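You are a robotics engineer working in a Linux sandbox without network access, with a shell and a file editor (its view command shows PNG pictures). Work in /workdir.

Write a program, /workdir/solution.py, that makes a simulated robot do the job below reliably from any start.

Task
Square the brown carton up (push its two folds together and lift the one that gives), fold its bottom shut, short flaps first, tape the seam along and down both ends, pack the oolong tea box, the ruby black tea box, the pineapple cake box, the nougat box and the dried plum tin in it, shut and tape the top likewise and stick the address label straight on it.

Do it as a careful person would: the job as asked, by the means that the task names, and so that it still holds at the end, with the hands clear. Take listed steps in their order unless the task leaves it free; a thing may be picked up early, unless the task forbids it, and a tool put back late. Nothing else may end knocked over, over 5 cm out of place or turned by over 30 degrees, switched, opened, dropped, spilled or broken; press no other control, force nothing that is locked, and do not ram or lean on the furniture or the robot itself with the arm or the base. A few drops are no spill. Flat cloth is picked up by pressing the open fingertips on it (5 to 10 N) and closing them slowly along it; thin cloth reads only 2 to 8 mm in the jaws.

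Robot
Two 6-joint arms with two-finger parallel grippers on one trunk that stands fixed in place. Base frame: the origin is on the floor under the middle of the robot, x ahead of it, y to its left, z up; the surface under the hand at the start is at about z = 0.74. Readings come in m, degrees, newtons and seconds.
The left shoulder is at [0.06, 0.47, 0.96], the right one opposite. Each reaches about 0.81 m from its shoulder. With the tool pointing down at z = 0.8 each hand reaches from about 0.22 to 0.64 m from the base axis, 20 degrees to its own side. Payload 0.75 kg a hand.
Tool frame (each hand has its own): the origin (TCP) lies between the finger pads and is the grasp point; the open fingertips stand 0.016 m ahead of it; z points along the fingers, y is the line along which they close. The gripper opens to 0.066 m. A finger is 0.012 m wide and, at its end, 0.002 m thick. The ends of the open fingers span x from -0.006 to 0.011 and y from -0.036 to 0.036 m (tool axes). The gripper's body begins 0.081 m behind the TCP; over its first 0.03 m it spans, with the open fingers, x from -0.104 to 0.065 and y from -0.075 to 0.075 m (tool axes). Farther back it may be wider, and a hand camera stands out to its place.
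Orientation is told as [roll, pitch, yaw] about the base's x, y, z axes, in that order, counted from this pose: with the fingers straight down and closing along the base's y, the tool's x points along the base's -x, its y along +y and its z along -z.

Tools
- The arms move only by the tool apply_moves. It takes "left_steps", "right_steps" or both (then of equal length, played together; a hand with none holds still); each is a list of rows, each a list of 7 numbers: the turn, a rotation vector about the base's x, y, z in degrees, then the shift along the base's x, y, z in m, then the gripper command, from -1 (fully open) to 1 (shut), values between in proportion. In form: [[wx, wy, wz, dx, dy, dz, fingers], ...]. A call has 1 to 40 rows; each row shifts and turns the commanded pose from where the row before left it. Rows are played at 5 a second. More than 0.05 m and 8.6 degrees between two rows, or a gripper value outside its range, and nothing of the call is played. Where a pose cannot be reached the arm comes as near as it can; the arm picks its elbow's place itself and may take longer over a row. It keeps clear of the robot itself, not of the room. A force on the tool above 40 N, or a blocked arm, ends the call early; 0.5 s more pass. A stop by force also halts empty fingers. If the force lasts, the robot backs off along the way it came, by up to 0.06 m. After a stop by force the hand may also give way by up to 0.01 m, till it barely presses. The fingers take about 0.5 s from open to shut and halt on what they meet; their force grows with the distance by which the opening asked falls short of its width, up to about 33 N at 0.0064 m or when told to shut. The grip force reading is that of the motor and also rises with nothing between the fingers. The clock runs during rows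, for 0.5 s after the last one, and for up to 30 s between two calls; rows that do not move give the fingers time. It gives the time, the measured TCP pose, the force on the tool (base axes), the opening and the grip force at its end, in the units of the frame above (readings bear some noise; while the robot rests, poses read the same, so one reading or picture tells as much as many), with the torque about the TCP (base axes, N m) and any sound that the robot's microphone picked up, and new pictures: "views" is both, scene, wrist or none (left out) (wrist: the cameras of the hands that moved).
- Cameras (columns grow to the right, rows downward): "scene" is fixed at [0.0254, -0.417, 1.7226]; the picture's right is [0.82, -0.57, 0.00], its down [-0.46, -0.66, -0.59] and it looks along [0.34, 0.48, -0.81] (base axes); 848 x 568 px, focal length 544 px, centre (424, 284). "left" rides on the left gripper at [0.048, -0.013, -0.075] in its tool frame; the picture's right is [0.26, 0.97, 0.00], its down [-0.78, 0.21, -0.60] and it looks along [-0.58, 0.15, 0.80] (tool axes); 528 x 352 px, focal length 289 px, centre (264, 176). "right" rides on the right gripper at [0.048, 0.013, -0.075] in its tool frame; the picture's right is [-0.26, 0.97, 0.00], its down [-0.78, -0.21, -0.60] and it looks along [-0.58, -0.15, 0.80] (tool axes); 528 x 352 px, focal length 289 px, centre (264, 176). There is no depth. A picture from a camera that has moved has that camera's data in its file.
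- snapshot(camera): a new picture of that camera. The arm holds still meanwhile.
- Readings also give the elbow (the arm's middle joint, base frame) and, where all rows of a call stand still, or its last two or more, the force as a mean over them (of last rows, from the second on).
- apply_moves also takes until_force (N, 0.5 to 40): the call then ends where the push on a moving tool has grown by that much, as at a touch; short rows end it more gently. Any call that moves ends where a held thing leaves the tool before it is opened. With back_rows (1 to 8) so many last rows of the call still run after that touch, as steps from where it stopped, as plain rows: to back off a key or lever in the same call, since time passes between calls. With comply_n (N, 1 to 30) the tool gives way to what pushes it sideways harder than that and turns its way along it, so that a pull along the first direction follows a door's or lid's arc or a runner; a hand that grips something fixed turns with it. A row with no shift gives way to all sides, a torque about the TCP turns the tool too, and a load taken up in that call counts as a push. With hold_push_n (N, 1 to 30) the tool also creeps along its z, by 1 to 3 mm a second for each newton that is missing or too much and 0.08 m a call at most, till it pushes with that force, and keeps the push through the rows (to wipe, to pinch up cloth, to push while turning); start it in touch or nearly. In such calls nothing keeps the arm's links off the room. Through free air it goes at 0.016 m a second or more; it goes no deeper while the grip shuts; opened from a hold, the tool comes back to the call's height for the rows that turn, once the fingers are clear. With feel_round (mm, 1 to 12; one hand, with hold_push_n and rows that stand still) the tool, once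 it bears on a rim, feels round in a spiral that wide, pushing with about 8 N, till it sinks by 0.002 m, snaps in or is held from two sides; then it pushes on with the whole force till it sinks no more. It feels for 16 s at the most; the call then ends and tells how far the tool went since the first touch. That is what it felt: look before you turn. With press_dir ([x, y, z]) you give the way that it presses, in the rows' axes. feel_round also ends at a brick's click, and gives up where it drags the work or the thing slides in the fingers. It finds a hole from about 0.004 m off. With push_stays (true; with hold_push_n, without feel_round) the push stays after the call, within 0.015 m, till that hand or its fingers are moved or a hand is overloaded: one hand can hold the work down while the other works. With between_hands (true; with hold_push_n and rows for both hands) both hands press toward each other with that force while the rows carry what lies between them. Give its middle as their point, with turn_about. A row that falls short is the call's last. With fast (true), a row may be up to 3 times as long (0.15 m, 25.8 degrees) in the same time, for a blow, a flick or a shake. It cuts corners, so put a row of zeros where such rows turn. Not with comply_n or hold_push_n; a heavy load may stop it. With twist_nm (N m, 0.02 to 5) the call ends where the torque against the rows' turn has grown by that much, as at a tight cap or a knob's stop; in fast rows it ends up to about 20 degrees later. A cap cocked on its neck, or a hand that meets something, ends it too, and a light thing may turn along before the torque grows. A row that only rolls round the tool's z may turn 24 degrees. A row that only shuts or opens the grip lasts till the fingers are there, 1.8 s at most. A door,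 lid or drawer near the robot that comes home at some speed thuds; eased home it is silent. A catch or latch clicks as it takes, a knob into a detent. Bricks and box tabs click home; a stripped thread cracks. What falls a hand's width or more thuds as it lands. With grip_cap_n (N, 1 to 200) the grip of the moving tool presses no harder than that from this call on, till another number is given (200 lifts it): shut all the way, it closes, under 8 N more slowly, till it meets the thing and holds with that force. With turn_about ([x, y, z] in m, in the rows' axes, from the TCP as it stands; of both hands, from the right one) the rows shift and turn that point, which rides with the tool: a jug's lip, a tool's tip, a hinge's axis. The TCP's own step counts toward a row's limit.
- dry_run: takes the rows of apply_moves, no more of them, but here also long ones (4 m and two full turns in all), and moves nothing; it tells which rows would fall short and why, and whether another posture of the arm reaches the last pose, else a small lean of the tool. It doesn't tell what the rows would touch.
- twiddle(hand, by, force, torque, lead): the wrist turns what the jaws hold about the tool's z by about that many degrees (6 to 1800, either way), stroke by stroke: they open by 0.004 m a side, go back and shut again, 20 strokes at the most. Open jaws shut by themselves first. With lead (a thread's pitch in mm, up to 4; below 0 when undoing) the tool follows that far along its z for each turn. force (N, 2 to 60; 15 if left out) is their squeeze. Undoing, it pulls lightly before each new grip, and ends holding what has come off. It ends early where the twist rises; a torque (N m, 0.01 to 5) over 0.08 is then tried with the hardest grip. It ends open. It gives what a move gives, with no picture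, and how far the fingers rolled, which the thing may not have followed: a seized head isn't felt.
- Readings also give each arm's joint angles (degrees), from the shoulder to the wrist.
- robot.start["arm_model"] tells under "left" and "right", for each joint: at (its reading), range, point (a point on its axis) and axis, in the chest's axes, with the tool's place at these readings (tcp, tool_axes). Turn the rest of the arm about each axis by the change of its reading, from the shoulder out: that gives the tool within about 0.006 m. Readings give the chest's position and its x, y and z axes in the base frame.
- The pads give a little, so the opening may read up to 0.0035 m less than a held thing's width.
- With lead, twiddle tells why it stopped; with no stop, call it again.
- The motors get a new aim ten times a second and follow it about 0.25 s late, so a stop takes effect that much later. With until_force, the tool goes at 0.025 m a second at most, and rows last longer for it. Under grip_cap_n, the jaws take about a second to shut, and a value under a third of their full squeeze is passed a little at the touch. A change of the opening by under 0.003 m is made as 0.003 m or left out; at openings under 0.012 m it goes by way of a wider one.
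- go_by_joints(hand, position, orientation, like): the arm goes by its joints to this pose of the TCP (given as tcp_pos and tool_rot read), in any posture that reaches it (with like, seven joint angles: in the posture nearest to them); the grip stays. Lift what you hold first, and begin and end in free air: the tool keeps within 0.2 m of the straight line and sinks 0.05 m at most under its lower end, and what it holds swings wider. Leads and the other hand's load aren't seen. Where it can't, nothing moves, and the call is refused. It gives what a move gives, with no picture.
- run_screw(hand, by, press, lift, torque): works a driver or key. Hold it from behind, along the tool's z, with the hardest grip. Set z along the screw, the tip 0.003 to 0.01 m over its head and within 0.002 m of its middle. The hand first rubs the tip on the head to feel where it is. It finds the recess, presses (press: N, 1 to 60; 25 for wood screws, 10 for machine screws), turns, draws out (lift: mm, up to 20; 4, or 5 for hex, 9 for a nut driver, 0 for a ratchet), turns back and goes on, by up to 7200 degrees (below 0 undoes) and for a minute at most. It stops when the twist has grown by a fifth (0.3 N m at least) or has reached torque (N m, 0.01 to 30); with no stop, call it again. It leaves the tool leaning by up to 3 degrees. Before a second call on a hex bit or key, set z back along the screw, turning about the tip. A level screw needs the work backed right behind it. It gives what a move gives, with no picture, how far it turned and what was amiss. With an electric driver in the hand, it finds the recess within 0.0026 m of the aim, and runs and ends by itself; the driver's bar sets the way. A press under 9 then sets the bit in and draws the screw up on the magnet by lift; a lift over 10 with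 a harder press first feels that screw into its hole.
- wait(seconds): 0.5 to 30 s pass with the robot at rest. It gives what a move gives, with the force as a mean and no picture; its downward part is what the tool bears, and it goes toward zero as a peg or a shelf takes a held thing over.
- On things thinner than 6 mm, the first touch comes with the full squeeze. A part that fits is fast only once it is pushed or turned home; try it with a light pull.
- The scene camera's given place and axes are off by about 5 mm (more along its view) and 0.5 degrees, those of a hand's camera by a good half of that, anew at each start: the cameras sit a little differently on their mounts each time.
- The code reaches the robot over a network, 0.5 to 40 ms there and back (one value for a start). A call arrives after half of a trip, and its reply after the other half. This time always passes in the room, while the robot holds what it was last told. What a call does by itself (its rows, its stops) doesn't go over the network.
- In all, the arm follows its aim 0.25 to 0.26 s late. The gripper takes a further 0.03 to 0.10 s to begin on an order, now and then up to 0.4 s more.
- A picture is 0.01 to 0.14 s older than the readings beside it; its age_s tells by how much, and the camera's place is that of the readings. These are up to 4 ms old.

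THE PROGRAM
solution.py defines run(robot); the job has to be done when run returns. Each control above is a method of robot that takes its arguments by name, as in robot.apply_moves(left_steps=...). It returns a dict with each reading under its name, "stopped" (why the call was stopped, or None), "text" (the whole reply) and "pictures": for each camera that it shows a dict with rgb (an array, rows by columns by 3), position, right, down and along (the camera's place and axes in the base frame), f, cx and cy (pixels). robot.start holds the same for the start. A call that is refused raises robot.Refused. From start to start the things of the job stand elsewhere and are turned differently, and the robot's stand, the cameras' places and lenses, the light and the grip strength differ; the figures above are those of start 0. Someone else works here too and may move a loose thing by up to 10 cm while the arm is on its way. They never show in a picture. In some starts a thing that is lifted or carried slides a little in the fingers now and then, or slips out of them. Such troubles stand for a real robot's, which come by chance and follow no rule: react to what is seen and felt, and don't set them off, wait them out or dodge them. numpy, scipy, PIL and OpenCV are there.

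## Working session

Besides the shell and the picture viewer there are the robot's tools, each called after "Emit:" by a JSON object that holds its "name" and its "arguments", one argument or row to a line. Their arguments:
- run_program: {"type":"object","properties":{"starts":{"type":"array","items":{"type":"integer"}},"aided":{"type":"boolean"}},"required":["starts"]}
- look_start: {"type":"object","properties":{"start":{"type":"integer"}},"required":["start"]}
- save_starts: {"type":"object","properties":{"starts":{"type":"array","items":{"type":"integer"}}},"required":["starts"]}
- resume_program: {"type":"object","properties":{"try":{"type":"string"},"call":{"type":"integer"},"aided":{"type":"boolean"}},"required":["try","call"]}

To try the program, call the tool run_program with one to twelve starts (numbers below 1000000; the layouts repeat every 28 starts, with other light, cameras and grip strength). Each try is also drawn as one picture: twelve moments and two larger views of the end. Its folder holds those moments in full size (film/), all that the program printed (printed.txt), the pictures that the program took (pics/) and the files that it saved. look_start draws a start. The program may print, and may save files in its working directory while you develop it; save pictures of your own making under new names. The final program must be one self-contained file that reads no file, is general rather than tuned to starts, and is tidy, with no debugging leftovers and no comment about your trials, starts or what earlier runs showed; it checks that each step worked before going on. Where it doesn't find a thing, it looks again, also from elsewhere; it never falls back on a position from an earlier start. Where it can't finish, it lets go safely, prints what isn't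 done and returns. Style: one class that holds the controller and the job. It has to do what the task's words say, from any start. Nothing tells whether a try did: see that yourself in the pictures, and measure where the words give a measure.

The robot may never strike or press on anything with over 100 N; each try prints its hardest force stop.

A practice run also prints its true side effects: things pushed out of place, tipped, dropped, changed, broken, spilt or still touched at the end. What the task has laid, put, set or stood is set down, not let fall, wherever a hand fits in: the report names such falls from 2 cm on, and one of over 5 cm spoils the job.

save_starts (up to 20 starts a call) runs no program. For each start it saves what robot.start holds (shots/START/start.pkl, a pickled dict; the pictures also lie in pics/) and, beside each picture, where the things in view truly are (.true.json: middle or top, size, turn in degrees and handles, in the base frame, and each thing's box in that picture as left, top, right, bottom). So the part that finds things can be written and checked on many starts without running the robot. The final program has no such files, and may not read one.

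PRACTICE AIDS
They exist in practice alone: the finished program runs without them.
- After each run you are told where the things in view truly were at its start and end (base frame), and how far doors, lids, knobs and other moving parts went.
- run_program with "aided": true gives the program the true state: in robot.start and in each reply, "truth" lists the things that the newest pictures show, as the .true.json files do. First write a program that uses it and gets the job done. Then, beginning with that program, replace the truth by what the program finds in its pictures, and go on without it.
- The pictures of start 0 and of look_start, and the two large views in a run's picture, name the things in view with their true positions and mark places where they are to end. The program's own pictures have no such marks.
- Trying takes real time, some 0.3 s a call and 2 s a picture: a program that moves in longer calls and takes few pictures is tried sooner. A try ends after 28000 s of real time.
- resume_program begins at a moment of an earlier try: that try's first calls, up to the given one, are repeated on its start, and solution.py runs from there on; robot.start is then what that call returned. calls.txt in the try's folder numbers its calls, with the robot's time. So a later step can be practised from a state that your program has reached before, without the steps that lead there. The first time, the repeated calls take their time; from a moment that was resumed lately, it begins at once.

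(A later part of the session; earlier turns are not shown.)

```bash
cd /workdir && cat src/b_vision.py src/b_wfit.py
```

```text
# ---------------------------------------------------------------------- cameras
# A view is a dict: rgb, pose (camera to base), f and centre (pixels).


def camera_pose(picture):
    axes = np.column_stack([picture["right"], picture["down"], picture["along"]])
    return pose(picture["position"], Rotation.from_matrix(axes).as_matrix())


def project(view, points):
    """Pixels of points, and their depth."""
    local = apply(inverse(view["pose"]), points)
    return view["centre"] + view["f"] * local[..., :2] / np.maximum(local[..., 2:], 0.01), local[..., 2]


def sight(view, pixels):
    """Directions in which pixels look."""
    flat = (np.asarray(pixels, float) - view["centre"]) / view["f"]
    return unit(np.concatenate([flat, np.ones_like(flat[..., :1])], -1) @ view["pose"][:3, :3].T)


def feature_tracks(views):
    """Features seen in three or more views: each sighting's view, feature and pixel."""
    sift, pixels, marks = cv2.SIFT_create(1500, contrastThreshold=0.02), [], []
    for view in views:
        lit = cv2.dilate(view["rgb"].max(2), np.ones((9, 9))) > 90
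        keys, found = sift.detectAndCompute(cv2.cvtColor(view["rgb"], cv2.COLOR_RGB2GRAY), np.uint8(lit))
        pixels.append(np.array([key.pt for key in keys]) - 0.25)
        marks.append(np.sqrt(found / found.sum(1, keepdims=True)))
    first, pairs = np.cumsum([0] + [len(p) for p in pixels]), []
    for i, j in itertools.combinations(range(len(views)), 2):
        likeness = marks[i] @ marks[j].T
        a, b = np.arange(len(likeness)), likeness.argmax(1)
        second, best = np.partition(likeness, -2, 1)[:, -2:].T
        across = unit(np.cross(sight(views[i], pixels[i]), views[j]["pose"][:3, 3] - views[i]["pose"][:3, 3]))
        keep = ((likeness.argmax(0)[b] == a) & (1 - best < 0.6 * (1 - second))
                & (np.abs((across * sight(views[j], pixels[j][b])).sum(1)) < 0.2)
                & (np.linalg.norm(pixels[i] - pixels[j][b], axis=1) > 6))
        a, b = a[keep], b[keep]
        if len(a) >= 12:
            flat = [(pixels[k][n] - views[k]["centre"]) / views[k]["f"] for k, n in ((i, a), (j, b))]
            agree = cv2.findEssentialMat(*flat, np.eye(3), cv2.RANSAC, 0.999, 0.0035)[1]
            if agree is not None and agree.sum() >= 12:
                pairs.append(np.c_[first[i] + a, first[j] + b][agree.ravel() > 0])
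    if not pairs:
        raise Trouble("the cameras find nothing to calibrate on")
    pairs = np.concatenate(pairs)
    graph = sparse.coo_matrix((np.ones(len(pairs)), tuple(pairs.T)), shape=(first[-1], first[-1]))
    feature = sparse.csgraph.connected_components(graph, directed=False)[1]
    keep = np.bincount(feature)[feature] >= 3
    seen_in = np.repeat(np.arange(len(views)), np.diff(first))
    return seen_in[keep], np.unique(feature[keep], return_inverse=True)[1], np.concatenate(pixels)[keep]


def bundle(views, cameras, spread):
    """Bundle adjustment of the errors (zero, give or take `spread`) that `cameras` turns into the views' poses.
    Returns them with their covariance."""
    seen_in, feature, pixels = feature_tracks(views)
    f = np.array([view["f"] for view in views])[seen_in, None]
    flat = (pixels - np.array([view["centre"] for view in views])[seen_in]) / f
    n, errors = len(views), np.zeros(len(spread))
    per_feature = sparse.csr_matrix((np.ones(len(feature)), (feature, np.arange(len(feature)))))
    play = np.tile([0.08, 0.08, 0.08, 0.0006, 0.0006, 0.0006], n)
    wobble, poses = np.zeros(6 * n), cameras(errors)
    basis = np.array([np.concatenate([difference(a, b) for a, b in zip(poses, cameras(0.1 * step))])
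                      for step in np.diag(spread)]).T / 0.1
    basis = np.c_[basis, np.diag(play)]
    for scale in (30, 30, 20, 15, 10, 7, 5, 3, 2, 1.5, 1, 1, 0.8, 0.8, 0.8, 0.8):
        poses = np.array([advanced(T, w) for T, w in zip(cameras(errors), wobble.reshape(n, 6))])[seen_in]
        axes, eyes = poses[:, :3, :3], poses[:, :3, 3]
        if scale == 30:
            rays = unit(np.einsum("nij,nj->ni", axes, np.c_[flat, np.ones(len(flat))]))
            off = np.eye(3) - rays[:, :, None] * rays[:, None, :]
            points = np.linalg.solve((per_feature @ off.reshape(-1, 9)).reshape(-1, 3, 3) + 1e-6 * np.eye(3),
                                     (per_feature @ np.einsum("nij,nj->ni", off, eyes))[..., None])[..., 0]
        offset = points[feature] - eyes
        local = np.einsum("nji,nj->ni", axes, offset)
        depth = np.maximum(local[:, 2:], 0.05)
        miss = (local[:, :2] / depth - flat) * f
        weight = (local[:, 2:] > 0.15) / scale / (1 + (miss ** 2).sum(1, keepdims=True) / scale ** 2)
        by_point = axes.transpose(0, 2, 1)[:, :2] - (local[:, :2] / depth)[:, :, None] * axes[:, None, :, 2]
        by_point *= (weight * f / depth)[:, :, None]
        by_view = np.zeros((len(feature), 2, n, 6))
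        by_view[np.arange(len(feature)), :, seen_in] = np.dstack(
            [np.radians(np.cross(by_point, offset[:, None])), -by_point])
        rows = np.dstack([by_view.reshape(-1, 2, 6 * n), (weight * miss)[:, :, None]])
        mixed = (per_feature @ (by_point.transpose(0, 2, 1) @ rows).reshape(len(rows), -1)).reshape(len(points), 3, -1)
        own = (per_feature @ (by_point.transpose(0, 2, 1) @ by_point).reshape(-1, 9)).reshape(-1, 3, 3)
        solved = np.linalg.solve(own + np.eye(3) * (10 + 1e-5 * np.einsum("nii->n", own))[:, None, None], mixed)
        normal = np.tensordot(rows, rows, ((0, 1), (0, 1))) - np.tensordot(mixed, solved, ((0, 1), (0, 1)))
        covariance = np.linalg.inv(basis.T @ normal[:-1, :-1] @ basis + np.eye(basis.shape[1]))
        step = -covariance @ (basis.T @ normal[:-1, -1] + np.r_[errors / spread, wobble / play])
        points -= solved @ np.r_[basis @ step, 1]
        errors, wobble = errors + spread * step[:len(spread)], wobble + play * step[len(spread):]
    return errors, covariance[:len(spread), :len(spread)] * np.outer(spread, spread)


def hsv_of(view):
    smooth = cv2.GaussianBlur(np.float32(view["rgb"]) / 255, (0, 0), 0.6)
    return cv2.split(cv2.cvtColor(smooth, cv2.COLOR_RGB2HSV))


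def evidence(view, colours):
    """Per pixel: 1 for one of these colours, -1 for another, 0 where the dark robot may be in the way."""
    h, s, v = hsv_of(view)
    result = np.float32((v < 0.12) | (v < 0.42) & (s < 0.25)) - 1
    for name in colours:
        (h0, h1), (s0, s1), v0 = COLOURS[name]
        result[((h - h0) % 360 <= h1 - h0) & (s >= s0) & (s <= s1) & (v >= v0)] = 1
    if colours[0] in ("white", "table"):
        result[result == 0] = -0.6
    return result


def outlines(view, parts):
    """Pixels of the convex parts' corners, and for each part the corners that make its outline."""
    pixels = np.float32(project(view, np.concatenate(parts))[0].clip(-3000, 3000))
    ends = np.cumsum([len(part) for part in parts])
    return pixels, [end - len(part) + cv2.convexHull(pixels[end - len(part):end], returnPoints=False)[:, 0]
                    for part, end in zip(parts, ends)]


def silhouette(view, parts, shrink=1):
    pixels, hulls = outlines(view, parts)
    mask = np.zeros(np.array(view["rgb"].shape[:2]) // shrink, np.uint8)
    for hull in hulls:
        cv2.fillConvexPoly(mask, np.int32(((pixels[hull] + 0.5) / shrink - 0.5) * 16), 1, cv2.LINE_8, 4)
    return mask


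def sample(image, pixels):
    return cv2.remap(image, np.float32(pixels), None, cv2.INTER_LINEAR, borderValue=0)


def edge_misses(view, image, shapes, reach):
    """How far out the seen edge lies along the outline of shapes[0] (nan: none there), and how far out
    each further shape moves that outline. Hidden stretches are left out."""
    pixels, hulls = outlines(view, shapes[0])
    a, b = np.concatenate(hulls), np.concatenate([np.roll(hull, -1) for hull in hulls])
    counts = np.int32(np.linalg.norm(pixels[b] - pixels[a], axis=1).clip(0, 600) / 4 + 0.5)
    t = np.concatenate([(np.arange(n) + 0.5) / max(n, 1) for n in counts])[:, None]
    a, b = np.repeat(a, counts), np.repeat(b, counts)
    if not len(a):
        return np.zeros(0), np.zeros((0, len(shapes) - 1))
    at, out = pixels[a] * (1 - t) + pixels[b] * t, unit(pixels[b] - pixels[a])[:, ::-1] * (1, -1)
    steps = np.arange(-reach - 2.5, reach + 2.6, 0.5)
    lines = at[:, None] + steps[:, None] * out[:, None]
    profile, model = sample(image, lines), sample(np.float32(silhouette(view, shapes[0])), lines)
    free = np.where(steps > 0, np.cumsum((model > 0.5) & (steps > 1.7), 1) == 0, True)
    rise = np.cumsum(profile * free, 1)
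    step = 2 * rise[:, 5:-5] - rise[:, :-10] - rise[:, 10:]
    best = (step + 0.1 * rise[:, 5:-5] - 0.02 * np.abs(steps[5:-5])).argmax(1)
    n = np.arange(len(best))
    miss = steps[5 + best] + 0.25 * (rise[n, best + 10] - rise[n, best] + 1)
    miss[step[n, best] < 5.5] = np.nan
    middle = len(steps) // 2
    keep = free[:, middle + 5] & ((np.abs(profile[:, [middle - 5, middle + 5]]).min(1) > 0.5) | np.isfinite(miss))
    moved = np.array([project(view, np.concatenate(shape))[0] - pixels for shape in shapes[1:]])
    return miss[keep], ((moved[:, a] * (1 - t) + moved[:, b] * t) * out).sum(2).T[keep]


def fit(views, colours, shape, guess, spread, search=True):
    """The values, about guess +- spread, with which the convex parts shape(values) best cover these colours.
    Also returns the share of the outline that lies on an edge, and the values' uncertainty."""
    guess, spread = np.array(guess, float), np.array(spread, float)
    images = [evidence(view, colours) for view in views]
    z = np.zeros(len(guess))
    if search:
        small = [cv2.resize(image, None, fx=0.25, fy=0.25, interpolation=cv2.INTER_AREA) for image in images]
        random, width = np.random.default_rng(0), np.full(len(z), 0.6)

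        def cover(candidate):
            parts = shape(guess + spread * candidate)
            return sum((image + 0.5 * (image < 0) * -image)[silhouette(view, parts, 4) > 0].sum()
                       * (np.linalg.norm(parts[0][0] - view["pose"][:3, 3]) / view["f"])
                       for view, image in zip(views, small))

        best = z[None]
        for n in (400, 150, 100, 100):
            best = np.r_[best, best[random.integers(len(best), size=n)] + width * random.normal(size=(n, len(z)))]
            best = best.clip(-1.3, 1.3)
            best = best[np.argsort([-cover(candidate) for candidate in best])[:6]]
            width = width * 0.45
        z = best[0]
    for reach in (14, 14, 10, 10, 7, 5, 4, 3, 3):
        shapes = [shape(guess + spread * (z + 0.01 * step)) for step in np.eye(len(z) + 1, len(z), -1)]
        miss, moves = map(np.concatenate, zip(*(edge_misses(*pair, shapes, reach) for pair in zip(views, images))))
        found = np.isfinite(miss)
        miss, moves = miss[found], moves[found] * 100
        step = np.zeros(len(z))
        for scale in (reach / 2, reach / 3, reach / 4):
            weight = 0.2 / scale / (1 + ((miss - moves @ step) / scale) ** 2) ** 2
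            covariance = np.linalg.inv(moves.T * weight @ moves + np.eye(len(z)))
            step = covariance @ (moves.T * weight @ miss - z)
        z = z + step
    share = (np.abs(miss - moves @ step) < 1.5).sum() / (len(found) + 10)
    return guess + spread * z, share, spread * np.sqrt(np.diag(covariance))


# ---------------------------------------------------------------------- the things' shapes


def block(xs, ys, zs):
    return np.array(list(itertools.product(xs, ys, zs)), float)


def drum(x, y, radius, zs):
    return np.array([(x + radius * cos(a), y + radius * sin(a), z) for a in range(0, 360, 20) for z in zs])


def placed(x, y, yaw, z=0.0):
    return shift(x, y, z) @ turn(Z, yaw)


def corners(skew):
    """The carton's inner corners about its middle: the ends of the front, left, back and right wall."""
    x, y = HALF_WIDTH * sin(skew), HALF_WIDTH * cos(skew)
    return vec((-x, y - HALF_LENGTH, 0), (-x, y + HALF_LENGTH, 0), (x, HALF_LENGTH - y, 0), (x, -HALF_LENGTH - y, 0))


def carton(skew, upper, legs):
    """The standing carton about its foot. upper: its upper flaps' angles; legs: it stands on its lower flaps."""
    ring, top = corners(skew), (LEG if legs else 0.0) + WALL
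    parts = []
    for a, b, angle in zip(ring, np.roll(ring, -1, 0), upper):
        along = unit(b - a)
        out = vec(-along[1], along[0], 0)
        up, face = cos(angle) * Z - sin(angle) * out, cos(angle) * out + sin(angle) * Z
        parts.append(np.array([end + CARD * t * out + z * Z for end in (a, b) for t in (0, 1) for z in (0, top)]))
        parts.append(np.array([end + top * Z + CARD / 2 * out + r * up + CARD * t * face
                               for end in (a + 0.002 * along, b - 0.002 * along) for t in (-0.5, 0.5) for r in (0, FLAP)]))
    return parts


def lying(x, y, yaw, skew):
    """The frame of the carton's foot while it lies on its front wall, whose middle is at x, y."""
    return placed(x, y, yaw) @ shift(LEG + WALL / 2, -HALF_WIDTH * cos(skew),
                                     TABLE + CARD + HALF_WIDTH * sin(skew)) @ turn(Y, -90)


def moved(T, parts):
    return [apply(T, part) for part in parts]


def gun(T):
    """The tape gun's red handle and hub. Its frame: on the roller, x toward the nose, y toward the roll."""
    return moved(T, [block((-0.2907, -0.1633), (0.0223, 0.0423), (-0.014, 0.014)), drum(-0.103, 0.0605, 0.036, (0.027,))])


def label(T):
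    return moved(T, [block((-0.057, 0.057), (-0.038, 0.038), (0,))])
```

```bash
cd /workdir && cat src/c_ctl.py src/d_square.py
```

```text
class Job:
    """The controller and the job. Poses are true ones; the joints' zero errors are taken out here."""

    def __init__(self, robot):
        self.robot = robot
        self.reading = robot.start
        self.zero = {hand: np.zeros(6) for hand in HANDS}
        self.trim = {hand: np.zeros(6) for hand in HANDS}
        self.heading = {hand: np.zeros(6) for hand in HANDS}
        self.opening = {hand: OPEN for hand in HANDS}
        self.sent = {hand: self.read_pose(hand) for hand in HANDS}
        self.plan = {hand: self.joints(hand) for hand in HANDS}
        self.mount = {}

    # ------------------------------------------------------------------ motion

    def call(self, name, **arguments):
        reply = getattr(self.robot, name)(**arguments)
        if "time_s" in reply:
            self.reading = reply
        return reply

    @staticmethod
    def joint_signs(hand):
        return vec(-1, 1, 1, -1, 1, -1) if hand == "left" else np.ones(6)

    def read_pose(self, hand):
        rotation = Rotation.from_euler("xyz", self.reading[hand + "_tool_rot"], degrees=True)
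        return pose(self.reading[hand + "_tcp_pos"], rotation.as_matrix() @ DOWN[:3, :3])

    def joints(self, hand):
        rough = np.delete(self.reading[hand + "_joint angles"], 2) * self.joint_signs(hand)
        fine = follow(hand, rough, [self.read_pose(hand)])[0][0]
        return (fine if np.abs(fine - rough).max() < 1 else rough) + self.zero[hand]

    def where(self, hand):
        return forward(hand, self.joints(hand))

    def aim(self, hand):
        return forward(hand, self.plan[hand])

    def width(self, hand):
        return self.reading[hand + "_gripper_width"]

    def command(self, hand, q, previous):
        """The pose to ask for so that the soft, rubbing joints come to rest at the angles q."""
        moving = np.abs(q - previous) > 0.01
        self.heading[hand] = np.where(moving, np.sign(q - previous), self.heading[hand])
        torque = gravity_torques(hand, q)
        lead = self.heading[hand] * (FRICTION + FRICTION_PER_NM * np.abs(torque)) - SAG_PER_NM * torque
        return forward(hand, q - self.zero[hand] + lead + self.trim[hand])

    def pressing(self, hand, T, force):
        """The pose to go to so that the fingers' end, held back at T, presses with this force."""
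        q = follow(hand, self.plan[hand], subdivide(self.aim(hand), [T]))[0][-1]
        _, axes, points = links(hand, q)
        return forward(hand, q + YIELD_PER_NM * (np.cross(axes, apply(T, 0.016 * Z) - points) @ force))

    def move(self, left=None, right=None, speed=0.12, spin=30.0, dwell=0, **options):
        """Takes the hands through their poses in step."""
        goals = {hand: [g] if isinstance(g, np.ndarray) else list(g)
                 for hand, g in zip(HANDS, (left, right)) if g is not None}
        paths = {hand: [self.aim(hand)] for hand in goals}
        for leg in range(max(map(len, goals.values()))):
            starts = {hand: path[-1] for hand, path in paths.items()}
            steps = {hand: difference(starts[hand], g[min(leg, len(g) - 1)]) for hand, g in goals.items()}
            seconds = max(max(np.linalg.norm(s[:3]) / spin, np.linalg.norm(s[3:]) / speed) for s in steps.values())
            n = int(5 * seconds) + 1
            for hand, path in paths.items():
                path += [advanced(starts[hand], steps[hand] * k / n) for k in range(1, n + 1)]
        angles = {}
        for hand, path in paths.items():
            angles[hand], room = follow(hand, self.plan[hand], path[1:])
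            if room < -3:
                raise Trouble(f"the {hand} hand cannot reach")
            angles[hand] += angles[hand][-1:] * dwell
        self.play(angles, **options)

    def play(self, angles, **options):
        """Plays joint angles as rows, splitting what is too long for one row."""
        marks = {hand: [(self.sent[hand], self.plan[hand])] for hand in angles}
        for row in zip(*angles.values()):
            row = {hand: (marks[hand][-1][1], q) for hand, q in zip(angles, row)}
            for part in np.linspace(0, 1, 2 + int(max(np.abs(b - a).max() for a, b in row.values()) / 12))[1:]:
                ends = {hand: a + part * (b - a) for hand, (a, b) in row.items()}
                starts = {hand: marks[hand][-1] for hand in row}
                steps = {hand: difference(starts[hand][0], self.command(hand, q, starts[hand][1]))
                         for hand, q in ends.items()}
                n = 1 + int(max(max(np.linalg.norm(s[:3]) / 8.4, np.linalg.norm(s[3:]) / 0.049) for s in steps.values()))
                for hand, q in ends.items():
                    marks[hand] += [(advanced(starts[hand][0], steps[hand] * k / n), q) for k in range(1, n + 1)]
        for first in range(0, len(next(iter(marks.values()))) - 1, 40):
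            parts = {hand: m[first:first + 41] for hand, m in marks.items()}
            rows = {hand + "_steps": [[*difference(a[0], b[0]).tolist(), 1 - 2 * self.opening[hand] / OPEN]
                                      for a, b in zip(part, part[1:])] for hand, part in parts.items()}
            reply = self.call("apply_moves", **rows, **options)
            short = [hand for hand in parts if f"{hand} hand out of reach" in reply["text"]]
            for hand, part in parts.items():
                self.sent[hand], self.plan[hand] = part[-1]
                if reply["stopped"] or hand in short or np.abs(self.joints(hand) - self.plan[hand]).max() > 40:
                    self.rejoin(hand, [mark[0] for mark in part], reply["stopped"] or "")
            if reply["stopped"] or short:
                raise Trouble(reply["stopped"] or f"the {short[0]} hand is out of reach")

    def rejoin(self, hand, commands, why):
        """After a call that ended early, takes up the pose that the robot now holds as its command."""
        self.plan[hand] = self.joints(hand)
        self.sent[hand] = self.read_pose(hand)
        row = re.search(r"row (\d+)", why)
        if row and "row's line" in why:
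            last = min(int(row.group(1)), len(commands) - 1)
            line = subdivide(commands[max(last - 3, 0)], commands[max(last - 2, 1):last + 1], 0.0005)
            self.sent[hand] = min(line, key=lambda T: np.linalg.norm(T[:3, 3] - self.sent[hand][:3, 3]))

    def settle(self, *hands, within=0.002):
        """Trims the commands until hands in free air rest where they are meant to."""
        for _ in range(3):
            off = [hand for hand in hands if np.linalg.norm(difference(self.where(hand), self.aim(hand))[3:]) > within]
            if not off:
                return
            for hand in off:
                error = np.clip(self.plan[hand] - self.joints(hand), -2, 2)
                lagging = (error * self.heading[hand] >= 0) | (np.abs(error) < 0.1)
                self.trim[hand] = self.trim[hand] + np.where(lagging, error, 0.5 * error)
                self.heading[hand] = np.where(lagging, self.heading[hand], np.sign(error))
            self.play({hand: [self.plan[hand]] for hand in off})

    def jaws(self, left=None, right=None, **options):
        openings = {hand: o for hand, o in zip(HANDS, (left, right)) if o is not None}
        self.opening.update(openings)
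        self.play({hand: [self.plan[hand]] * 3 for hand in openings}, **options)

    def swing(self, hand, q):
        """Goes by the joints to the angles q."""
        self.trim[hand] = np.zeros(6)
        goal = self.command(hand, q, self.plan[hand])
        euler = Rotation.from_matrix(goal[:3, :3] @ DOWN[:3, :3].T).as_euler("xyz", degrees=True)
        self.call("go_by_joints", hand=hand, position=goal[:3, 3].tolist(), orientation=euler.tolist(),
                  like=np.insert(q * self.joint_signs(hand), 2, 0).tolist())
        self.sent[hand], self.plan[hand] = goal, q

    def glide(self, left=None, right=None, **options):
        """Takes the arms evenly to these joint angles (the right arm's are given as the left one's mirror image)."""
        goals = {hand: q * (1 if hand == "left" else self.joint_signs("left"))
                 for hand, q in zip(HANDS, (left, right)) if q is not None}
        n = 2 + int(max(np.abs(q - self.plan[hand]).max() for hand, q in goals.items()) / 8)
        self.play({hand: [*np.linspace(self.plan[hand], q, n)[1:], q, q] for hand, q in goals.items()}, **options)

    def travel(self, left=None, right=None):
        """Takes the hands through free air to their paths' first poses, in postures that suit the rest."""
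        straight = {}
        for hand, path in zip(HANDS, (left, right)):
            if path is not None:
                q, most = best_posture(hand, path)
                if room_along(hand, self.plan[hand], path) > min(6, most - 1):
                    straight[hand] = path[0]
                else:
                    self.swing(hand, q)
        if straight:
            self.move(**straight, speed=0.2, spin=38)

    def park(self, *hands):
        self.travel(**{hand: [forward(hand, REST * self.joint_signs(hand) * self.joint_signs("left"))] for hand in hands})

    # ------------------------------------------------------------------ seeing

    def view(self, camera):
        picture = self.call("snapshot", camera=camera)["pictures"][camera]
        if camera not in self.mount:
            carrier = self.read_pose(camera) if camera in HANDS else pose()
            self.mount[camera] = inverse(carrier) @ camera_pose(picture)
        view = dict(camera=camera, rgb=picture["rgb"], f=picture["f"], pose=self.mount[camera],
                    centre=vec(picture["cx"], picture["cy"]) - 0.5)
        if camera in HANDS:
            view.update(joints=self.joints(camera), pose=self.where(camera) @ self.mount[camera])
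        return view

    def survey(self):
        self.glide(REST, REST)
        views = []
        for k in range(len(SURVEY)):
            self.glide(SURVEY[k], SURVEY[k ^ 1])
            views += [self.view(hand) for hand in HANDS]
        self.glide(REST, REST)
        return views + [self.view("scene")]

    def calibrate(self, views):
        """Finds the joints' zero errors and the cameras' true places from pictures of the room."""
        def unpack(errors):
            parts = errors.reshape(5, 6)
            return (dict(zip(HANDS, parts[3:])),
                    {name: advanced(self.mount[name], e) for name, e in zip((*HANDS, "scene"), parts)})

        def cameras(errors):
            zero, mount = unpack(errors)
            return [forward(v["camera"], v["joints"] + zero[v["camera"]]) @ mount[v["camera"]]
                    if "joints" in v else mount["scene"] for v in views]

        errors, covariance = bundle(views, cameras, SPREAD)
        for view, T in zip(views, cameras(errors)):
            view["pose"] = T
        self.zero, self.mount = unpack(errors)
        for hand in HANDS:
            self.plan[hand] = self.plan[hand] + self.zero[hand]

    def watching(self, hand, target, distance, pitch, swerve=0):
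        """A pose from which the hand's camera sees the target clear of the fingers."""
        azimuth = np.degrees(np.arctan2(target[1] - 0.47 * SIDE[hand], target[0] - 0.06)) + swerve
        along, right = bearing(azimuth, pitch - 10), bearing(azimuth + 90, 0)
        camera = pose(target - distance * bearing(azimuth, pitch), np.column_stack([right, np.cross(along, right), along]))
        return camera @ inverse(self.mount[hand])

    def looks(self, target, hands=HANDS, distance=0.45):
        """Yields more and more views of the target, from ever new places."""
        views = []
        for pitch, swerve, more in ((54, 0, 0), (64, 25, -0.03), (48, -25, 0.03)):
            poses = {hand: [self.watching(hand, target, distance + more, pitch, swerve * SIDE[hand])] for hand in hands}
            poses = {hand: path for hand, path in poses.items() if best_posture(hand, path)[1] > 3}
            if poses:
                self.opening.update(dict.fromkeys(poses, OPEN))
                self.travel(**poses)
                self.jaws(**dict.fromkeys(poses, OPEN))
                views = views + [self.view(camera) for camera in (*poses, "scene")]
                yield views

    def locate(self, name, looks, colours, shape, guess, spread, within=0.003, least=0.5):
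        """Fits the shape to views, taking further ones until it fits well and its first values are certain."""
        for views in looks:
            for widen in (1, 2.5):
                values, share, doubt = fit(views, colours, shape, guess, widen * np.array(spread))
                if share > least and doubt[:2].max() < within:
                    return values
        raise Trouble(f"the {name} is not to be seen")

    # ------------------------------------------------------------------ the job: finding the things

    def get_ready(self):
        views = self.survey()
        self.calibrate(views)
        middle = vec(0.45, 0.05, TABLE)

        def again(target):
            return itertools.chain([views], self.looks(target))

        flat = carton(FLAT, [0] * 4, True)
        x, y, yaw = self.locate("carton", again(middle), ["card"], lambda p: moved(lying(*p, FLAT), flat),
                                (0.47, 0.1, 0), (0.12, 0.2, 25))
        self.edge = self.locate("table's edge", again(middle), ["table"],
                                lambda p: [block((p[0], 0.7), (y - 0.5, y + 0.4), (TABLE,))], [x - 0.2], [0.07], least=0.1)[0]
        self.gun_home = self.see_gun(again(vec(x, y - 0.37, TABLE)), placed(x + 0.15, y - 0.42, 0), 0.1)
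        self.lane = y - HALF_WIDTH
        self.box, self.skew, self.lean = placed(x, y, yaw), FLAT, {}

    def see_lying_carton(self):
        x, y = self.box[:2, 3]
        x, y, yaw, self.skew = self.locate(
            "carton", self.looks(vec(x, y - 0.06, TABLE + 0.03)), ["card"],
            lambda p: moved(lying(*p), carton(p[3], [0] * 4, True)),
            (x, y, yaw_of(self.box), self.skew), (0.05, 0.05, 10, 2 if self.skew < 5 else 15))
        self.box = placed(x, y, yaw)

    def see_carton(self, looks=None, loose=12):
        """Updates the standing carton's place, skew and upper flaps."""
        x, y = self.box[:2, 3]
        found = self.locate("carton", looks or self.looks(vec(x, y, self.top() - 0.02)), ["card"],
                            lambda p: moved(placed(*p[:3], TABLE), carton(p[3], p[4:], self.legs)),
                            (x, y, yaw_of(self.box), self.skew, *self.flaps), (0.025, 0.025, 8, 0.1 + loose / 2, *[0.1 + loose] * 4))
        self.box, self.skew, self.flaps = placed(*found[:3]), found[3], found[4:]

    def see_gun(self, looks, guess, spread=0.05):
        found = self.locate("tape gun", looks, ["red"], lambda p: gun(placed(*p, TABLE + 0.029) @ pose(-GRIP)),
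                            (*apply(guess, GRIP)[:2], yaw_of(guess)), (spread, spread, 20))
        return placed(*found, TABLE + 0.029) @ pose(-GRIP)

    def top(self):
        """The height of the shut flaps' outer face."""
        return TABLE + WALL + (LEG + 0.002 if self.legs else 0.004)

    # ------------------------------------------------------------------ the job: squaring up

    def open_out(self):
        """Pushes the flat carton's folds together and lifts the right one until the walls stand."""
        self.see_lying_carton()
        F, low = self.box, vec(-0.02, HALF_LENGTH, TABLE + CARD)

        def finger(hand, point, lean):
            return F @ pose(point) @ turn(Y, -15) @ tip((0, 0, 0), bearing(-90 * SIDE[hand], 90 - lean), -X)

        def diagonal(angle):
            return vec(0, -2 * HALF_LENGTH - 2 * HALF_WIDTH * cos(angle), 2 * HALF_WIDTH * sin(angle))

        def pushing(angle, force):
            push = F[:3, :3] @ unit(diagonal(angle)) * force
            fold = low + (0, -np.interp(angle, (56, 66, 80), (0.006, 0.085, 0.1)), 0)
            rise, lean = np.interp(angle, (48, 56, 90), (-0.001, 0.008, 0.018)), np.interp(angle, (48, 90), (22, 48))
            left = finger("left", fold + (0, 0.002, rise), lean)
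            right = finger("right", fold + diagonal(angle) - (0, 0.004, 0.005 + 0.005 * sin(angle)), 10)
            return dict(left=self.pressing("left", left, push * (1, 1, 0) - 3 * Z * (angle < 30)),
                        right=self.pressing("right", right, -push))

        def span():
            return np.linalg.norm(apply(self.where("left"), 0.016 * Z) - apply(self.where("right"), 0.016 * Z))

        def beside(height):
            return dict(left=finger("left", low + (0, 0.011, height), 10),
                        right=finger("right", low + diagonal(self.skew) + (0, -0.019, height - 0.003), 5))

        self.opening.update(left=0, right=0)
        self.travel(**{hand: [T, beside(0)[hand]] for hand, T in beside(0.12).items()})
        self.move(**beside(0.02), speed=0.1)
        self.settle(*HANDS)
        self.move(**beside(0), speed=0.04)
        force = 19
        self.move(**pushing(self.skew, 3), speed=0.04)
        self.move(**pushing(self.skew, force), speed=0.04)
        extra = span() - np.linalg.norm(diagonal(self.skew))
        for angle in (a for a in (14, 26, 38, 48, 56, 66, 78, 90) if a > self.skew):
            for _ in range(3):
                self.move(**pushing(angle, force), speed=0.05)
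                excess = span() - extra - np.linalg.norm(diagonal(angle))
                force = np.clip(force + 300 * excess, 5, 25 if angle < 50 else 18)
                if excess < 0.005:
                    break
            if not -0.03 < excess < 0.015:
                break
        for back, part in ((78, 0.8), (66, 0.6), (56, 0.4), (48, 0.2), (38, 0)):
            if back < angle:
                self.move(**pushing(back, force * part), speed=0.07)
        clear = {hand: F @ shift(y=0.012 * SIDE[hand]) @ inverse(F) @ T for hand, T in pushing(28, 0).items()}
        self.move(**{hand: [T, shift(z=0.14) @ T] for hand, T in clear.items()}, speed=0.08)
        self.box, self.skew = F @ shift(y=-0.02), 38
        self.see_lying_carton()
        if self.skew < 20:
            raise Trouble("the carton did not give")

    @staticmethod
    def pinching(hand, box, skew, lean):
        """The pose that pinches a long upper flap of the carton, whose foot has this pose."""
        point = SIDE[hand] * vec(HALF_WIDTH * sin(skew) + CARD / 2, 0.058 - HALF_WIDTH * cos(skew), 0)
        return box @ tool(point + (LEG + WALL + FLAP - 0.024) * Z, bearing(-90 * SIDE[hand], 90 - lean), SIDE[hand] * Y)

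    def stand_up(self):
        """Takes the opened carton by its back bottom flap and stands it on its top flaps."""
        skew, depth = self.skew, HALF_WIDTH * sin(self.skew) + CARD
        start = lying(*self.box[:2, 3], yaw_of(self.box), skew) @ shift(x=-depth)
        goal = placed(self.edge + 0.13, np.clip(0.02, self.lane - 0.06, self.lane + 0.02), 0, TABLE) @ shift(x=-depth)
        step = difference(start @ turn(Y, 90), goal)

        def tipped(angle, lift, lean):
            part = max(0, angle - 20) / 70
            foot = shift(z=lift) @ advanced(start @ turn(Y, 90), step * part) @ turn(Y, angle - 90) @ shift(x=depth)
            return self.pinching("left", foot, skew, lean)

        def path(lean):
            axes = tipped(20, 0, lean)[:3, :3]
            entering = [pose(tipped(angle, 0, lean)[:3, 3] + out * start[:3, 2] + up * Z, axes)
                        for angle, out, up in ((0, 0.045, 0.13), (0, 0.045, 0), (0, 0, 0), (14, 0, 0))]
            return entering + [tipped(angle, 0.012, lean) for angle in range(20, 91, 10)] + [tipped(90, 0.001, lean)]

        self.lean["left"] = easiest("left", (28, 24, 33, 38, 52, 57), path)
        way = path(self.lean["left"])
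        self.opening["left"] = 0.05
        self.park("right")
        self.travel(left=way)
        self.move(left=way[1])
        self.settle("left")
        self.move(left=way[2:4], speed=0.06)
        self.jaws(left=0)
        if not 0.0008 < self.width("left") < 0.012:
            raise Trouble("the fingers missed the carton's flap")
        self.move(left=way[4:], speed=0.08, spin=22)
        self.box, self.legs, self.flaps = placed(*goal[:2, 3], 0) @ shift(x=depth), True, np.zeros(4)

    def overbend(self, to, place):
        """Shears the standing carton past square, so that it springs back to square, and sets it at place."""
        def pins(hand, lean):
            skews = [*np.linspace(self.skew, to, 10), *np.linspace(to, 90, 5)[1:]]
            poses = [self.pinching(hand, shift(z=TABLE + 0.002) @ box, skew, lean)
                     for box, skew in [*zip(itertools.repeat(self.box), skews), (place, 90)]]
            return [shift(0, 0.03 * SIDE[hand], 0.08) @ poses[0], *poses, shift(z=0.08) @ poses[-1]]

        def through(part, **options):
            self.move(**{hand: pins(hand, self.lean[hand])[part] for hand in HANDS}, **options)

        free = [hand for hand in HANDS if self.opening[hand] > 0]
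        for hand in free:
            self.lean[hand], self.opening[hand] = easiest(hand, (28, 35, 42, 48), lambda lean: pins(hand, lean)), 0.05
        self.travel(**{hand: pins(hand, self.lean[hand]) for hand in free})
        through(slice(1, 2), speed=0.08)
        self.jaws(left=0, right=0)
        if not all(0.0008 < self.width(hand) < 0.012 for hand in HANDS):
            raise Trouble("the fingers missed the carton's flaps")
        through(slice(2, 11), speed=0.07, dwell=10)
        through(slice(11, 16), speed=0.07)
        self.settle(*HANDS, within=0.004)
        self.jaws(left=0.025, right=0.025)
        through(slice(16, 17), speed=0.1)
        self.box, self.skew = place, 90
        self.see_carton()

    def square_up(self):
        self.open_out()
        self.stand_up()
        place = placed(self.edge + 0.125, np.clip(0.03, self.lane - 0.07, self.lane + 0.06), 0)
        self.overbend(143, place)
```

```bash
cd /workdir && cat src/e_fold.py; cat solution.py; cat dev/run.py dev/sim.py
```

```text
    # ------------------------------------------------------------------ the job: folding the flaps

    def holding(self, x=0.0, height=0.0, azimuth=-90):
        """The left hand's pose with a fingertip on each long flap."""
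        return self.box @ tip((x, 0.06, self.top() + height), bearing(azimuth, 28), -Z)

    def fold(self):
        """Folds the short flaps in, then the long ones. The left hand stays on them."""
        B, top = self.box, self.top()

        def short(hand, inward, height, lean):
            point = (0, SIDE[hand] * (HALF_LENGTH - inward), top - 0.006 + height)
            return B @ tip(point, bearing(-90 * SIDE[hand], 90 - lean), -X)

        def wedge(y, height, lean):
            return B @ tip((0.035, y, top - 0.006 + height), bearing(-90, 90 - lean), -X)

        def on_flap(angle, off, radius=0.051):
            """Distance from the seam, and height over the shut flaps, of a point off a long flap's outer face."""
            return (HALF_WIDTH + CARD / 2 - radius * sin(angle) + off * cos(angle),
                    radius * cos(angle) + off * sin(angle) - 0.0025)

        def front(angle, off=0.006):
            x, z = on_flap(angle, off)
            return B @ tip((-x, -0.06, top + z), bearing(70, 30), -Z) @ turn(Z, 45) @ shift(y=0.011)

        def back(angle, off=0.006):
            x, z = on_flap(angle, off)
            return self.holding(x + 0.023, z, np.interp(angle, (65, 90), (-108, -90)))

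        def aside(T, *offset):
            return pose(B[:3, :3] @ offset) @ T

        sweep = [(-0.085, 0.12, 45), (-0.085, 0.02, 45), (-0.045, 0.032, 45), (-0.01, 0.052, 30), (0.03, 0.052, 22),
                 (0.04, 0.025, 22), (0.04, -0.012, 22), (0.036, -0.04, 22)]
        paths = {hand: [short(hand, *stop) for stop in sweep] for hand in HANDS}
        self.opening.update(left=0, right=0)
        self.travel(**paths)
        self.move(**{hand: paths[hand][1] for hand in HANDS})
        self.settle(*HANDS)
        self.move(**{hand: paths[hand][2:] for hand in HANDS}, speed=0.06, dwell=5)
        self.move([short("left", 0.04, 0, 22), short("left", 0.04, 0.06, 15)],
                  [short("right", 0.04, -0.012, 30), short("right", 0.04, -0.012, 48)])

        lean = easiest("left", (5, 10, 15, 20), lambda lean: [wedge(0, 0.11, lean)])
        self.opening["left"] = OPEN
        self.move(left=wedge(0.018, 0.065, lean))
        self.move(left=[wedge(0.018, -0.016, lean), wedge(0, -0.02, lean)], speed=0.05)
        self.move(right=[short("right", 0, 0.03, 50), short("right", -0.04, 0.07, 50)])

        path = [front(angle) for angle in np.arange(self.flaps[0] - 12, 76, 15)] + [front(90, -0.005)]
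        path = [aside(path[0], -0.03, -0.09, 0.08), aside(path[0], -0.03, -0.09, 0), aside(path[0], -0.03, 0, 0), *path]
        self.opening["right"] = 0.02
        self.travel(right=path)
        self.move(right=path[1:3])
        self.move(right=path[3:], speed=0.05)
        self.move(left=wedge(0, 0.11, lean))

        path = [back(angle) for angle in np.arange(self.flaps[2] - 12, 76, 15)] + [back(90, 0.003)]
        path = [aside(path[0], 0.02, 0.02, 0.11), aside(path[0], 0.02, 0.02, 0), *path,
                self.holding(0, 0.001), self.holding(0, -0.004)]
        self.opening["left"] = 0.04
        self.travel(left=path)
        self.move(left=path[1])
        self.move(left=path[2:], speed=0.05)
        self.move(right=[aside(front(90), 0, 0, 0.03), aside(front(90), 0, -0.15, 0.1)])
        self.flaps = np.full(4, 90.0)
        self.see_carton(self.looks(vec(*B[:2, 3], top - 0.03), ["right"]))
        if min(self.flaps[0], self.flaps[2]) < 75:
            raise Trouble("the flaps did not fold shut")

    # ------------------------------------------------------------------ the job: taping

    def in_hand(self, swivel=None, play=0.0):
        """The gun's pose in the right hand. It swivels between the pads, and tilts by the jaws' play."""
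        swivel = self.swivel if swivel is None else swivel
        return turn(Y, -swivel - 90) @ turn(Z, play) @ pose(-GRIP - self.slid)

    def see_gun_in_hand(self):
        def shape(p):
            return gun(self.where("right") @ turn(Y, -p[0] - 90) @ turn(Z, p[1]) @ pose(-GRIP - (p[2], 0, p[3])))

        looks = ([self.view(camera) for camera in ("right", "scene")] for _ in range(2))
        found = self.locate("tape gun in the hand", looks, ["red"], shape,
                            (self.swivel, 0, *self.slid[::2]), (15, 5, 0.012, 0.005), within=2)
        self.swivel, self.slid = found[0], vec(found[2], 0, found[3])

    def leaning(self, rest, bank, swivel, height=0.0):
        """The right hand's pose while the gun is raised from its resting pose about its nose; bank 90 is flat."""
        return shift(z=height) @ rest @ turn_about(NOSE, Y, 90 - bank) @ inverse(self.in_hand(swivel))

    def take_gun(self):
        """Grips the lying gun's handle and lets the gun swivel under its weight until it hangs ahead of the fingers."""
        self.slid, rest = np.zeros(3), self.gun_home
        rest = self.see_gun(self.looks(apply(rest, (-0.16, 0.04, 0)), ["right"], 0.33), rest)
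        self.opening["right"] = OPEN
        self.swing("right", postures("right", shift(-0.03, 0, 0.11) @ self.leaning(rest, 90, 42))[0][0])
        for _ in range(3):
            self.move(right=shift(-0.03, 0, 0.05) @ self.leaning(rest, 90, 42))
            self.settle("right")
            seen, before = self.see_gun(iter([[self.view("right"), self.view("scene")]]), rest), rest
            rest = seen
            if np.linalg.norm(apply(seen, GRIP) - apply(before, GRIP)) < 0.01:
                break
        self.move(right=self.leaning(rest, 90, 42), speed=0.05)
        self.jaws(right=0, grip_cap_n=200)
        if not 0.012 < self.width("right") < 0.028:
            raise Trouble("the fingers missed the tape gun")
        self.move(right=[self.leaning(rest, bank, bank - 48) for bank in (75, 60, 45, 32)] + [self.leaning(rest, 32, -16, 0.05)],
                  speed=0.08)
        self.swivel = -16
        self.see_gun_in_hand()
        if self.swivel > -23:
            self.move(right=self.aim("right") @ turn(Y, -26 - self.swivel), spin=15)
            self.swivel = -26

    def put_gun_back(self):
        self.see_gun_in_hand()
        self.move(right=self.leaning(self.gun_home, 25, self.swivel, 0.06))
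        self.move(right=[self.leaning(self.gun_home, 25 + 65 * k, self.swivel + (42 - self.swivel) * k, 0.002)
                         for k in np.linspace(0, 1, 5)], speed=0.07)
        self.jaws(right=OPEN)
        self.move(right=shift(-0.02, 0, 0.1) @ self.aim("right"), speed=0.08)

    def rolling(self, y, height, slope, play=0.0, box=None):
        """The right hand's pose with the roller's axis there over the seam, and the gun's nose sloping down to the left."""
        axes = np.column_stack([bearing(90, slope), bearing(90, slope - 90), X])
        return ((self.box if box is None else box) @ pose((0, y, self.top() + height), axes)
                @ inverse(self.in_hand(play=play)))

    def tack(self):
        """Joins the long flaps with a short strip, so that the left hand is free."""
        self.move(right=[self.rolling(-0.2, 0.06, 70), self.rolling(0.005, 0.04, 50)])
        self.see_gun_in_hand()
        self.move(right=[self.rolling(0.005, 0.025, 50), self.rolling(0.005, ROLLER - 0.015, 50),
                         self.rolling(-0.085, ROLLER - 0.015, 50)], speed=0.04)
        self.move(right=[self.rolling(-0.09, 0.03, 50), self.rolling(-0.23, 0.06, 50)], speed=0.06)
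        self.move(left=shift(z=0.07) @ self.aim("left"), speed=0.05)

    def push_box(self, place):
        """Pushes the shut carton to the right by its left end."""
        def behind(box, gap, height):
            return box @ tip((0, END + gap, self.top() + height), bearing(-90, 35), -Z)

        self.opening["left"] = OPEN
        self.move([behind(self.box, 0.03, 0.05), behind(self.box, 0.025, -0.05)], self.rolling(-0.16, 0.07, 50, box=place))
        self.move(left=[behind(self.box, 0.006, -0.05), behind(place, 0.004, -0.05)], speed=0.05)
        self.move(left=[behind(place, 0.025, -0.05), behind(place, 0.04, 0.06)])
        self.box = place
        self.see_carton(self.looks(vec(*place[:2, 3], self.top() - 0.03), ["left"]), 6)

    def steadying(self, height):
        return self.box @ tip((-0.055, 0.06, self.top() + height), bearing(-35, 35), -Z) @ turn(Z, 45) @ shift(y=0.011)

    def strip(self, back):
        """Rolls tape up the left end, along the seam and down the right end, pushes the carton back, and cuts."""
        self.opening["left"] = 0.02
        self.travel(left=[self.steadying(0.05), self.steadying(0)])
        self.move(left=self.steadying(-0.009), speed=0.03)
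        self.move(right=[self.rolling(0, 0.05, 45), self.rolling(END + 0.035, 0.04, 45)])
        self.see_gun_in_hand()
        wall, deck = END + ROLLER, ROLLER
        self.move(right=[self.rolling(END + 0.032, 0, 50), self.rolling(END + 0.03, -0.037, 68)])
        self.move(right=self.rolling(wall - 0.012, -0.037, 82, PLAY), speed=0.02, spin=5)
        self.move(right=[self.rolling(wall - 0.012, -0.005, 72, PLAY), self.rolling(wall - 0.008, 0.008, 60, PLAY),
                         self.rolling(END - 0.005, deck + 0.002, 50, PLAY), self.rolling(END - 0.012, deck - 0.01, 50, PLAY)],
                  speed=0.02, spin=15)
        self.move(right=[self.rolling(0, deck - 0.012, 45, PLAY), self.rolling(0.012 - END, deck - 0.012, 38, PLAY)], speed=0.04)
        self.move(right=[self.rolling(0.01 - END, deck + 0.006, 38), self.rolling(-wall - 0.008, deck + 0.006, 32),
                         self.rolling(-wall - 0.006, -0.008, 29)], speed=0.03, spin=8)
        self.move(right=[self.rolling(0.01 - wall, -0.012, 27, -PLAY), self.rolling(0.01 - wall, -0.048, 27, -PLAY)],
                  speed=0.02, spin=6)
        self.box = self.box @ shift(y=back)
        self.move(self.steadying(-0.009), self.rolling(0.01 - wall, -0.048, 27, -PLAY), speed=0.05)
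        self.move(right=self.rolling(0.01 - wall, -0.048, 58, -PLAY), spin=10)
        self.move(right=self.rolling(-wall - 0.02, -0.048, 40, -3), spin=15)
        self.move([shift(-0.03, 0.05, 0.06) @ self.aim("left"), shift(-0.03, 0.15, 0.12) @ self.aim("left")],
                  [self.rolling(-wall - 0.04, -0.03, 40), self.rolling(-wall - 0.06, 0.05, 50)], speed=0.08)

    def taping_place(self):
        def box(y):
            return placed(self.edge + 0.1, y, 0)

        return box(easiest("right", np.arange(-0.04, -0.17, -0.01),
                           lambda y: [self.rolling(END - 0.005, -0.037, 82, PLAY, box(y)), self.rolling(END + 0.035, 0.04, 45, 0, box(y))]))

import sys; sys.path.insert(0,'/workdir/dev')
from run import *
def run(robot):
    place=lambda b:placed(b.edge + 0.125, np.clip(0.03, b.lane - 0.07, b.lane + 0.06), 0)
    def push(b):
        p=b.taping_place();log('# place',I(p[:2,3]*1000));b.push_box(p)
    def gunhome(b):
        if not hasattr(b,'gun_home'): b.gun_home=placed(.634,-.268,3,.769)
        b.take_gun()
    drive(robot,[('ready',Job.get_ready),('opened',Job.open_out),('stood',Job.stand_up),('square',lambda b:b.overbend(143,place(b))),
      ('folded',Job.fold),('gun',gunhome),('tack',Job.tack),('pushed',push),('strip',lambda b:b.strip(place(b)[1,3]-b.box[1,3])),('gunback',Job.put_gun_back)],dict(folded=2,gun=1,tack=2,pushed=2,strip=3,gunback=1))
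"""dev harness around the final-style Job"""
import sys,os,pickle,time,glob,traceback
sys.path.insert(0,'/workdir/dev')
import built
from dev import *
_fit=built.fit
class Rig(Dev):
    def __init__(s,robot,state=None):
        super().__init__(robot,state);s.quiet=False;built.fit=s.fit;s.nf=0
    def fit(s,views,colours,shape,guess,spread,*a,**k):
        t=time.time();p,q,sd=_fit(views,colours,shape,guess,spread,*a,**k);s.nf+=1
        U=np.where(np.array(spread)<.3,1000,1)*np.ones(len(p));U[4:]=np.where(np.array(spread)[4:]<.09,1000,1)
        log(f'   fit{s.nf} {colours[0]} n{len(views)} {I(p*U)} q{q:.2f} sd{I(sd*U)}')
        pickle.dump(dict(views=views if len(views)<15 else views[-9:],colours=colours,parts=shape(p),start=shape(np.array(guess,float)),p=p,guess=guess,spread=spread,truth=s.truth,by=sys._getframe(2).f_code.co_name),open(f'fit{s.nf:03d}.pkl','wb'))
        if s.truth: s.tell()
        return p,q,sd
    def locate(s,name,looks,colours,shape,guess,spread,*a,**k):
        if FAKE:
            next(iter(looks));return np.array(s.robot.answer(s,name,guess),float)
        return super().locate(name,looks,colours,shape,guess,spread,*a,**k)
    def view(s,camera):
        if FAKE: return dict(camera=camera)
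        return super().view(camera)
    def tell(s):
        c=s.call;s.call=lambda *a,**k:None
        try: s.see()
        finally: del s.call
    def move(s,*a,**k):
        fr=sys._getframe(1)
        try: super().move(*a,**k)
        finally:
            if s.verbose and not FAKE and fr.f_code.co_name!='travel':
                s.st(f'{fr.f_code.co_name}',[h for h in HANDS if k.get(h) is not None])
                if s.verbose>1: s.see(pic=s.verbose>2)
    def swing(s,h,q):
        if FAKE: s.robot.notes.append(f'swing {h[0]} {sys._getframe(2).f_code.co_name}')
        elif s.verbose: log('  swing',h,I(q))
        super().swing(h,q)
def drive(robot,steps,verbose=1):
    """steps: list of (name, function of the job); resumes after the last saved one"""
    b=None;done=-1
    if robot.start['time_s']>1:
        f=find(robot);b=Rig(robot,f);name=f.split('/st_')[1];done=[n for n,_ in steps].index(name)
    b=b or Rig(robot)
    for k,(n,f) in enumerate(steps):
        if k<=done: continue
        b.verbose=verbose.get(n,0) if isinstance(verbose,dict) else verbose
        try: f(b)
        except Exception as e:
            log('FAILED',n,repr(e)[:300],'line',[x.lineno for x in traceback.extract_tb(e.__traceback__) if 'built' in x.filename]);b.see(pic=True);return b
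        b.save(n)
    return b
"""kinematic stand-in over all layouts: python3 dev/sim.py [layout indices]"""
import sys,os
os.environ['FAKE']='1';sys.path.insert(0,'/workdir/dev');sys.path.insert(0,'/workdir')
os.makedirs('/tmp/fk',exist_ok=True);os.chdir('/tmp/fk')
from run import *
import run as R
for n in('FRICTION','FRICTION_PER_NM','SAG_PER_NM'): setattr(built,n,np.zeros(6))
START=pickle.load(open('/workdir/shots/0/start.pkl','rb'));MOUNT=pickle.load(open('/workdir/runs/059_start0/survey.pkl','rb'))['mount']
LAY=[(.47,.155,0),(.42,.205,0),(.47,.205,1),(.52,.155,0),(.52,.155,1),(.42,.055,1),(.47,.005,0),(.47,.005,1),(.42,.105,0)]
class Sim:
    class Refused(Exception): pass
    def __init__(s,cx,cy,v):
        s.cx,s.cy,s.v=cx,cy,v;s.start={k:x for k,x in START.items() if k!='pictures'};s.notes=[];s.worst={};s.t=0;s.job=None;s.calls=0
    def bind(s,job):
        s.job=job;s.q={h:job.plan[h].copy() for h in HANDS};s.T={h:job.sent[h].copy() for h in HANDS}
    def out(s):
        r=dict(s.start,text='',stopped=None,time_s=s.t);s.calls+=1
        for h in HANDS:
            r[h+'_tcp_pos']=s.T[h][:3,3];r[h+'_tool_rot']=Rotation.from_matrix(s.T[h][:3,:3]@DOWN[:3,:3].T).as_euler('xyz',degrees=True)
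            r[h+'_joint angles']=np.insert(s.q[h]*Job.joint_signs(h),2,0);r[h+'_gripper_width']=max(s.job.opening[h],getattr(s,'held',.003) if 'gun' not in sys._getframe(5).f_code.co_name else .019)
        return r
    def check(s,h,room):
        f=sys._getframe(2)
        while f.f_code.co_name in('call','play','move','travel','settle','jaws','swing','glide','looks','locate','through') : f=f.f_back
        if f.f_code.co_name not in('survey',): room=min(room,abs(s.q[h][4])-2)
        w=s.T[h][:3,3]-HAND*s.T[h][:3,2]
        k=f'{f.f_code.co_name}:{f.f_lineno}{h[0]}'
        if room<4 and room<s.worst.get(k,(99,))[0]: s.worst[k]=(round(room),I(s.q[h]))
        if w[0]<s.cx-.21+.03 and w[2]<.868: s.worst[k+'low']=(0,I(w*1000))
    def apply_moves(s,**k):
        for h in HANDS:
            for w in k.get(h+'_steps') or []:
                s.T[h]=advanced(s.T[h],np.array(w[:6]));qs,room=follow(h,s.q[h],[s.T[h]]);s.q[h]=qs[0];s.check(h,room)
        s.t+=.5+.2*len(k.get('left_steps') or k['right_steps']);return s.out()
    def go_by_joints(s,hand,position,orientation,like):
        s.T[hand]=pose(position,Rotation.from_euler('xyz',orientation,degrees=True).as_matrix()@DOWN[:3,:3]);s.q[hand]=np.delete(like,2)*Job.joint_signs(hand);s.t+=4
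        s.check(hand,follow(hand,s.q[hand],[s.T[hand]])[1]);return s.out()
    def wait(s,seconds): s.t+=seconds;return s.out()
    def snapshot(s,**k): return s.out()
    def answer(s,job,name,guess):
        cx,cy,v=s.cx,s.cy,s.v;by=sys._getframe(2).f_code.co_name
        if name=='carton' and by=='get_ready': return cx,cy,0
        if 'in the hand' in name: return (-26,*guess[1:])
        if 'edge' in name: return [cx-.21]
        if name=='tape gun': return (cx+(-.015,.03)[v]-.083,cy-(.35,.40)[v]-(.02,.032)[v],(2,10)[v])
        if name=='label' and by!='check_label': return (cx+(-.035,.04)[v]-.026,cy-.54,(15,-13)[v])
        if name in built.__dict__.get('GOODS',{}):
            B=placed(cx+(-.03,.01)[v],cy+(.23,.28)[v],(15,-19)[v]);o=dict(zip(built.GOODS,((.1,.047),(.1,-.047),(-.015,.047),(-.015,-.047),(-.112,0))))[name]
            return (*apply(B,(*o,0))[:2],yaw_of(B))
        return guess
if __name__=='__main__':
    import solution
    Rig.calibrate=lambda s,v:s.mount.update(MOUNT);Rig.save=lambda s,n:None;Rig.see=lambda *a,**k:None
    init=Rig.__init__
    def new(s,robot,state=None): init(s,robot,state);robot.bind(s)
    Rig.__init__=new
    for i in map(int,sys.argv[1:]) if sys.argv[1:] else range(len(LAY)):
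        r=Sim(*LAY[i]);msgs=[];R.log=lambda *a:msgs.append(' '.join(map(str,a)));solution.run(r)
        print(i,LAY[i],'%.0fs'%r.t,r.calls,'calls',r.worst,[m for m in msgs if 'FAIL' in m or m.startswith('#')],len(r.notes),'swings',r.notes if sys.argv[1:] else '')
```

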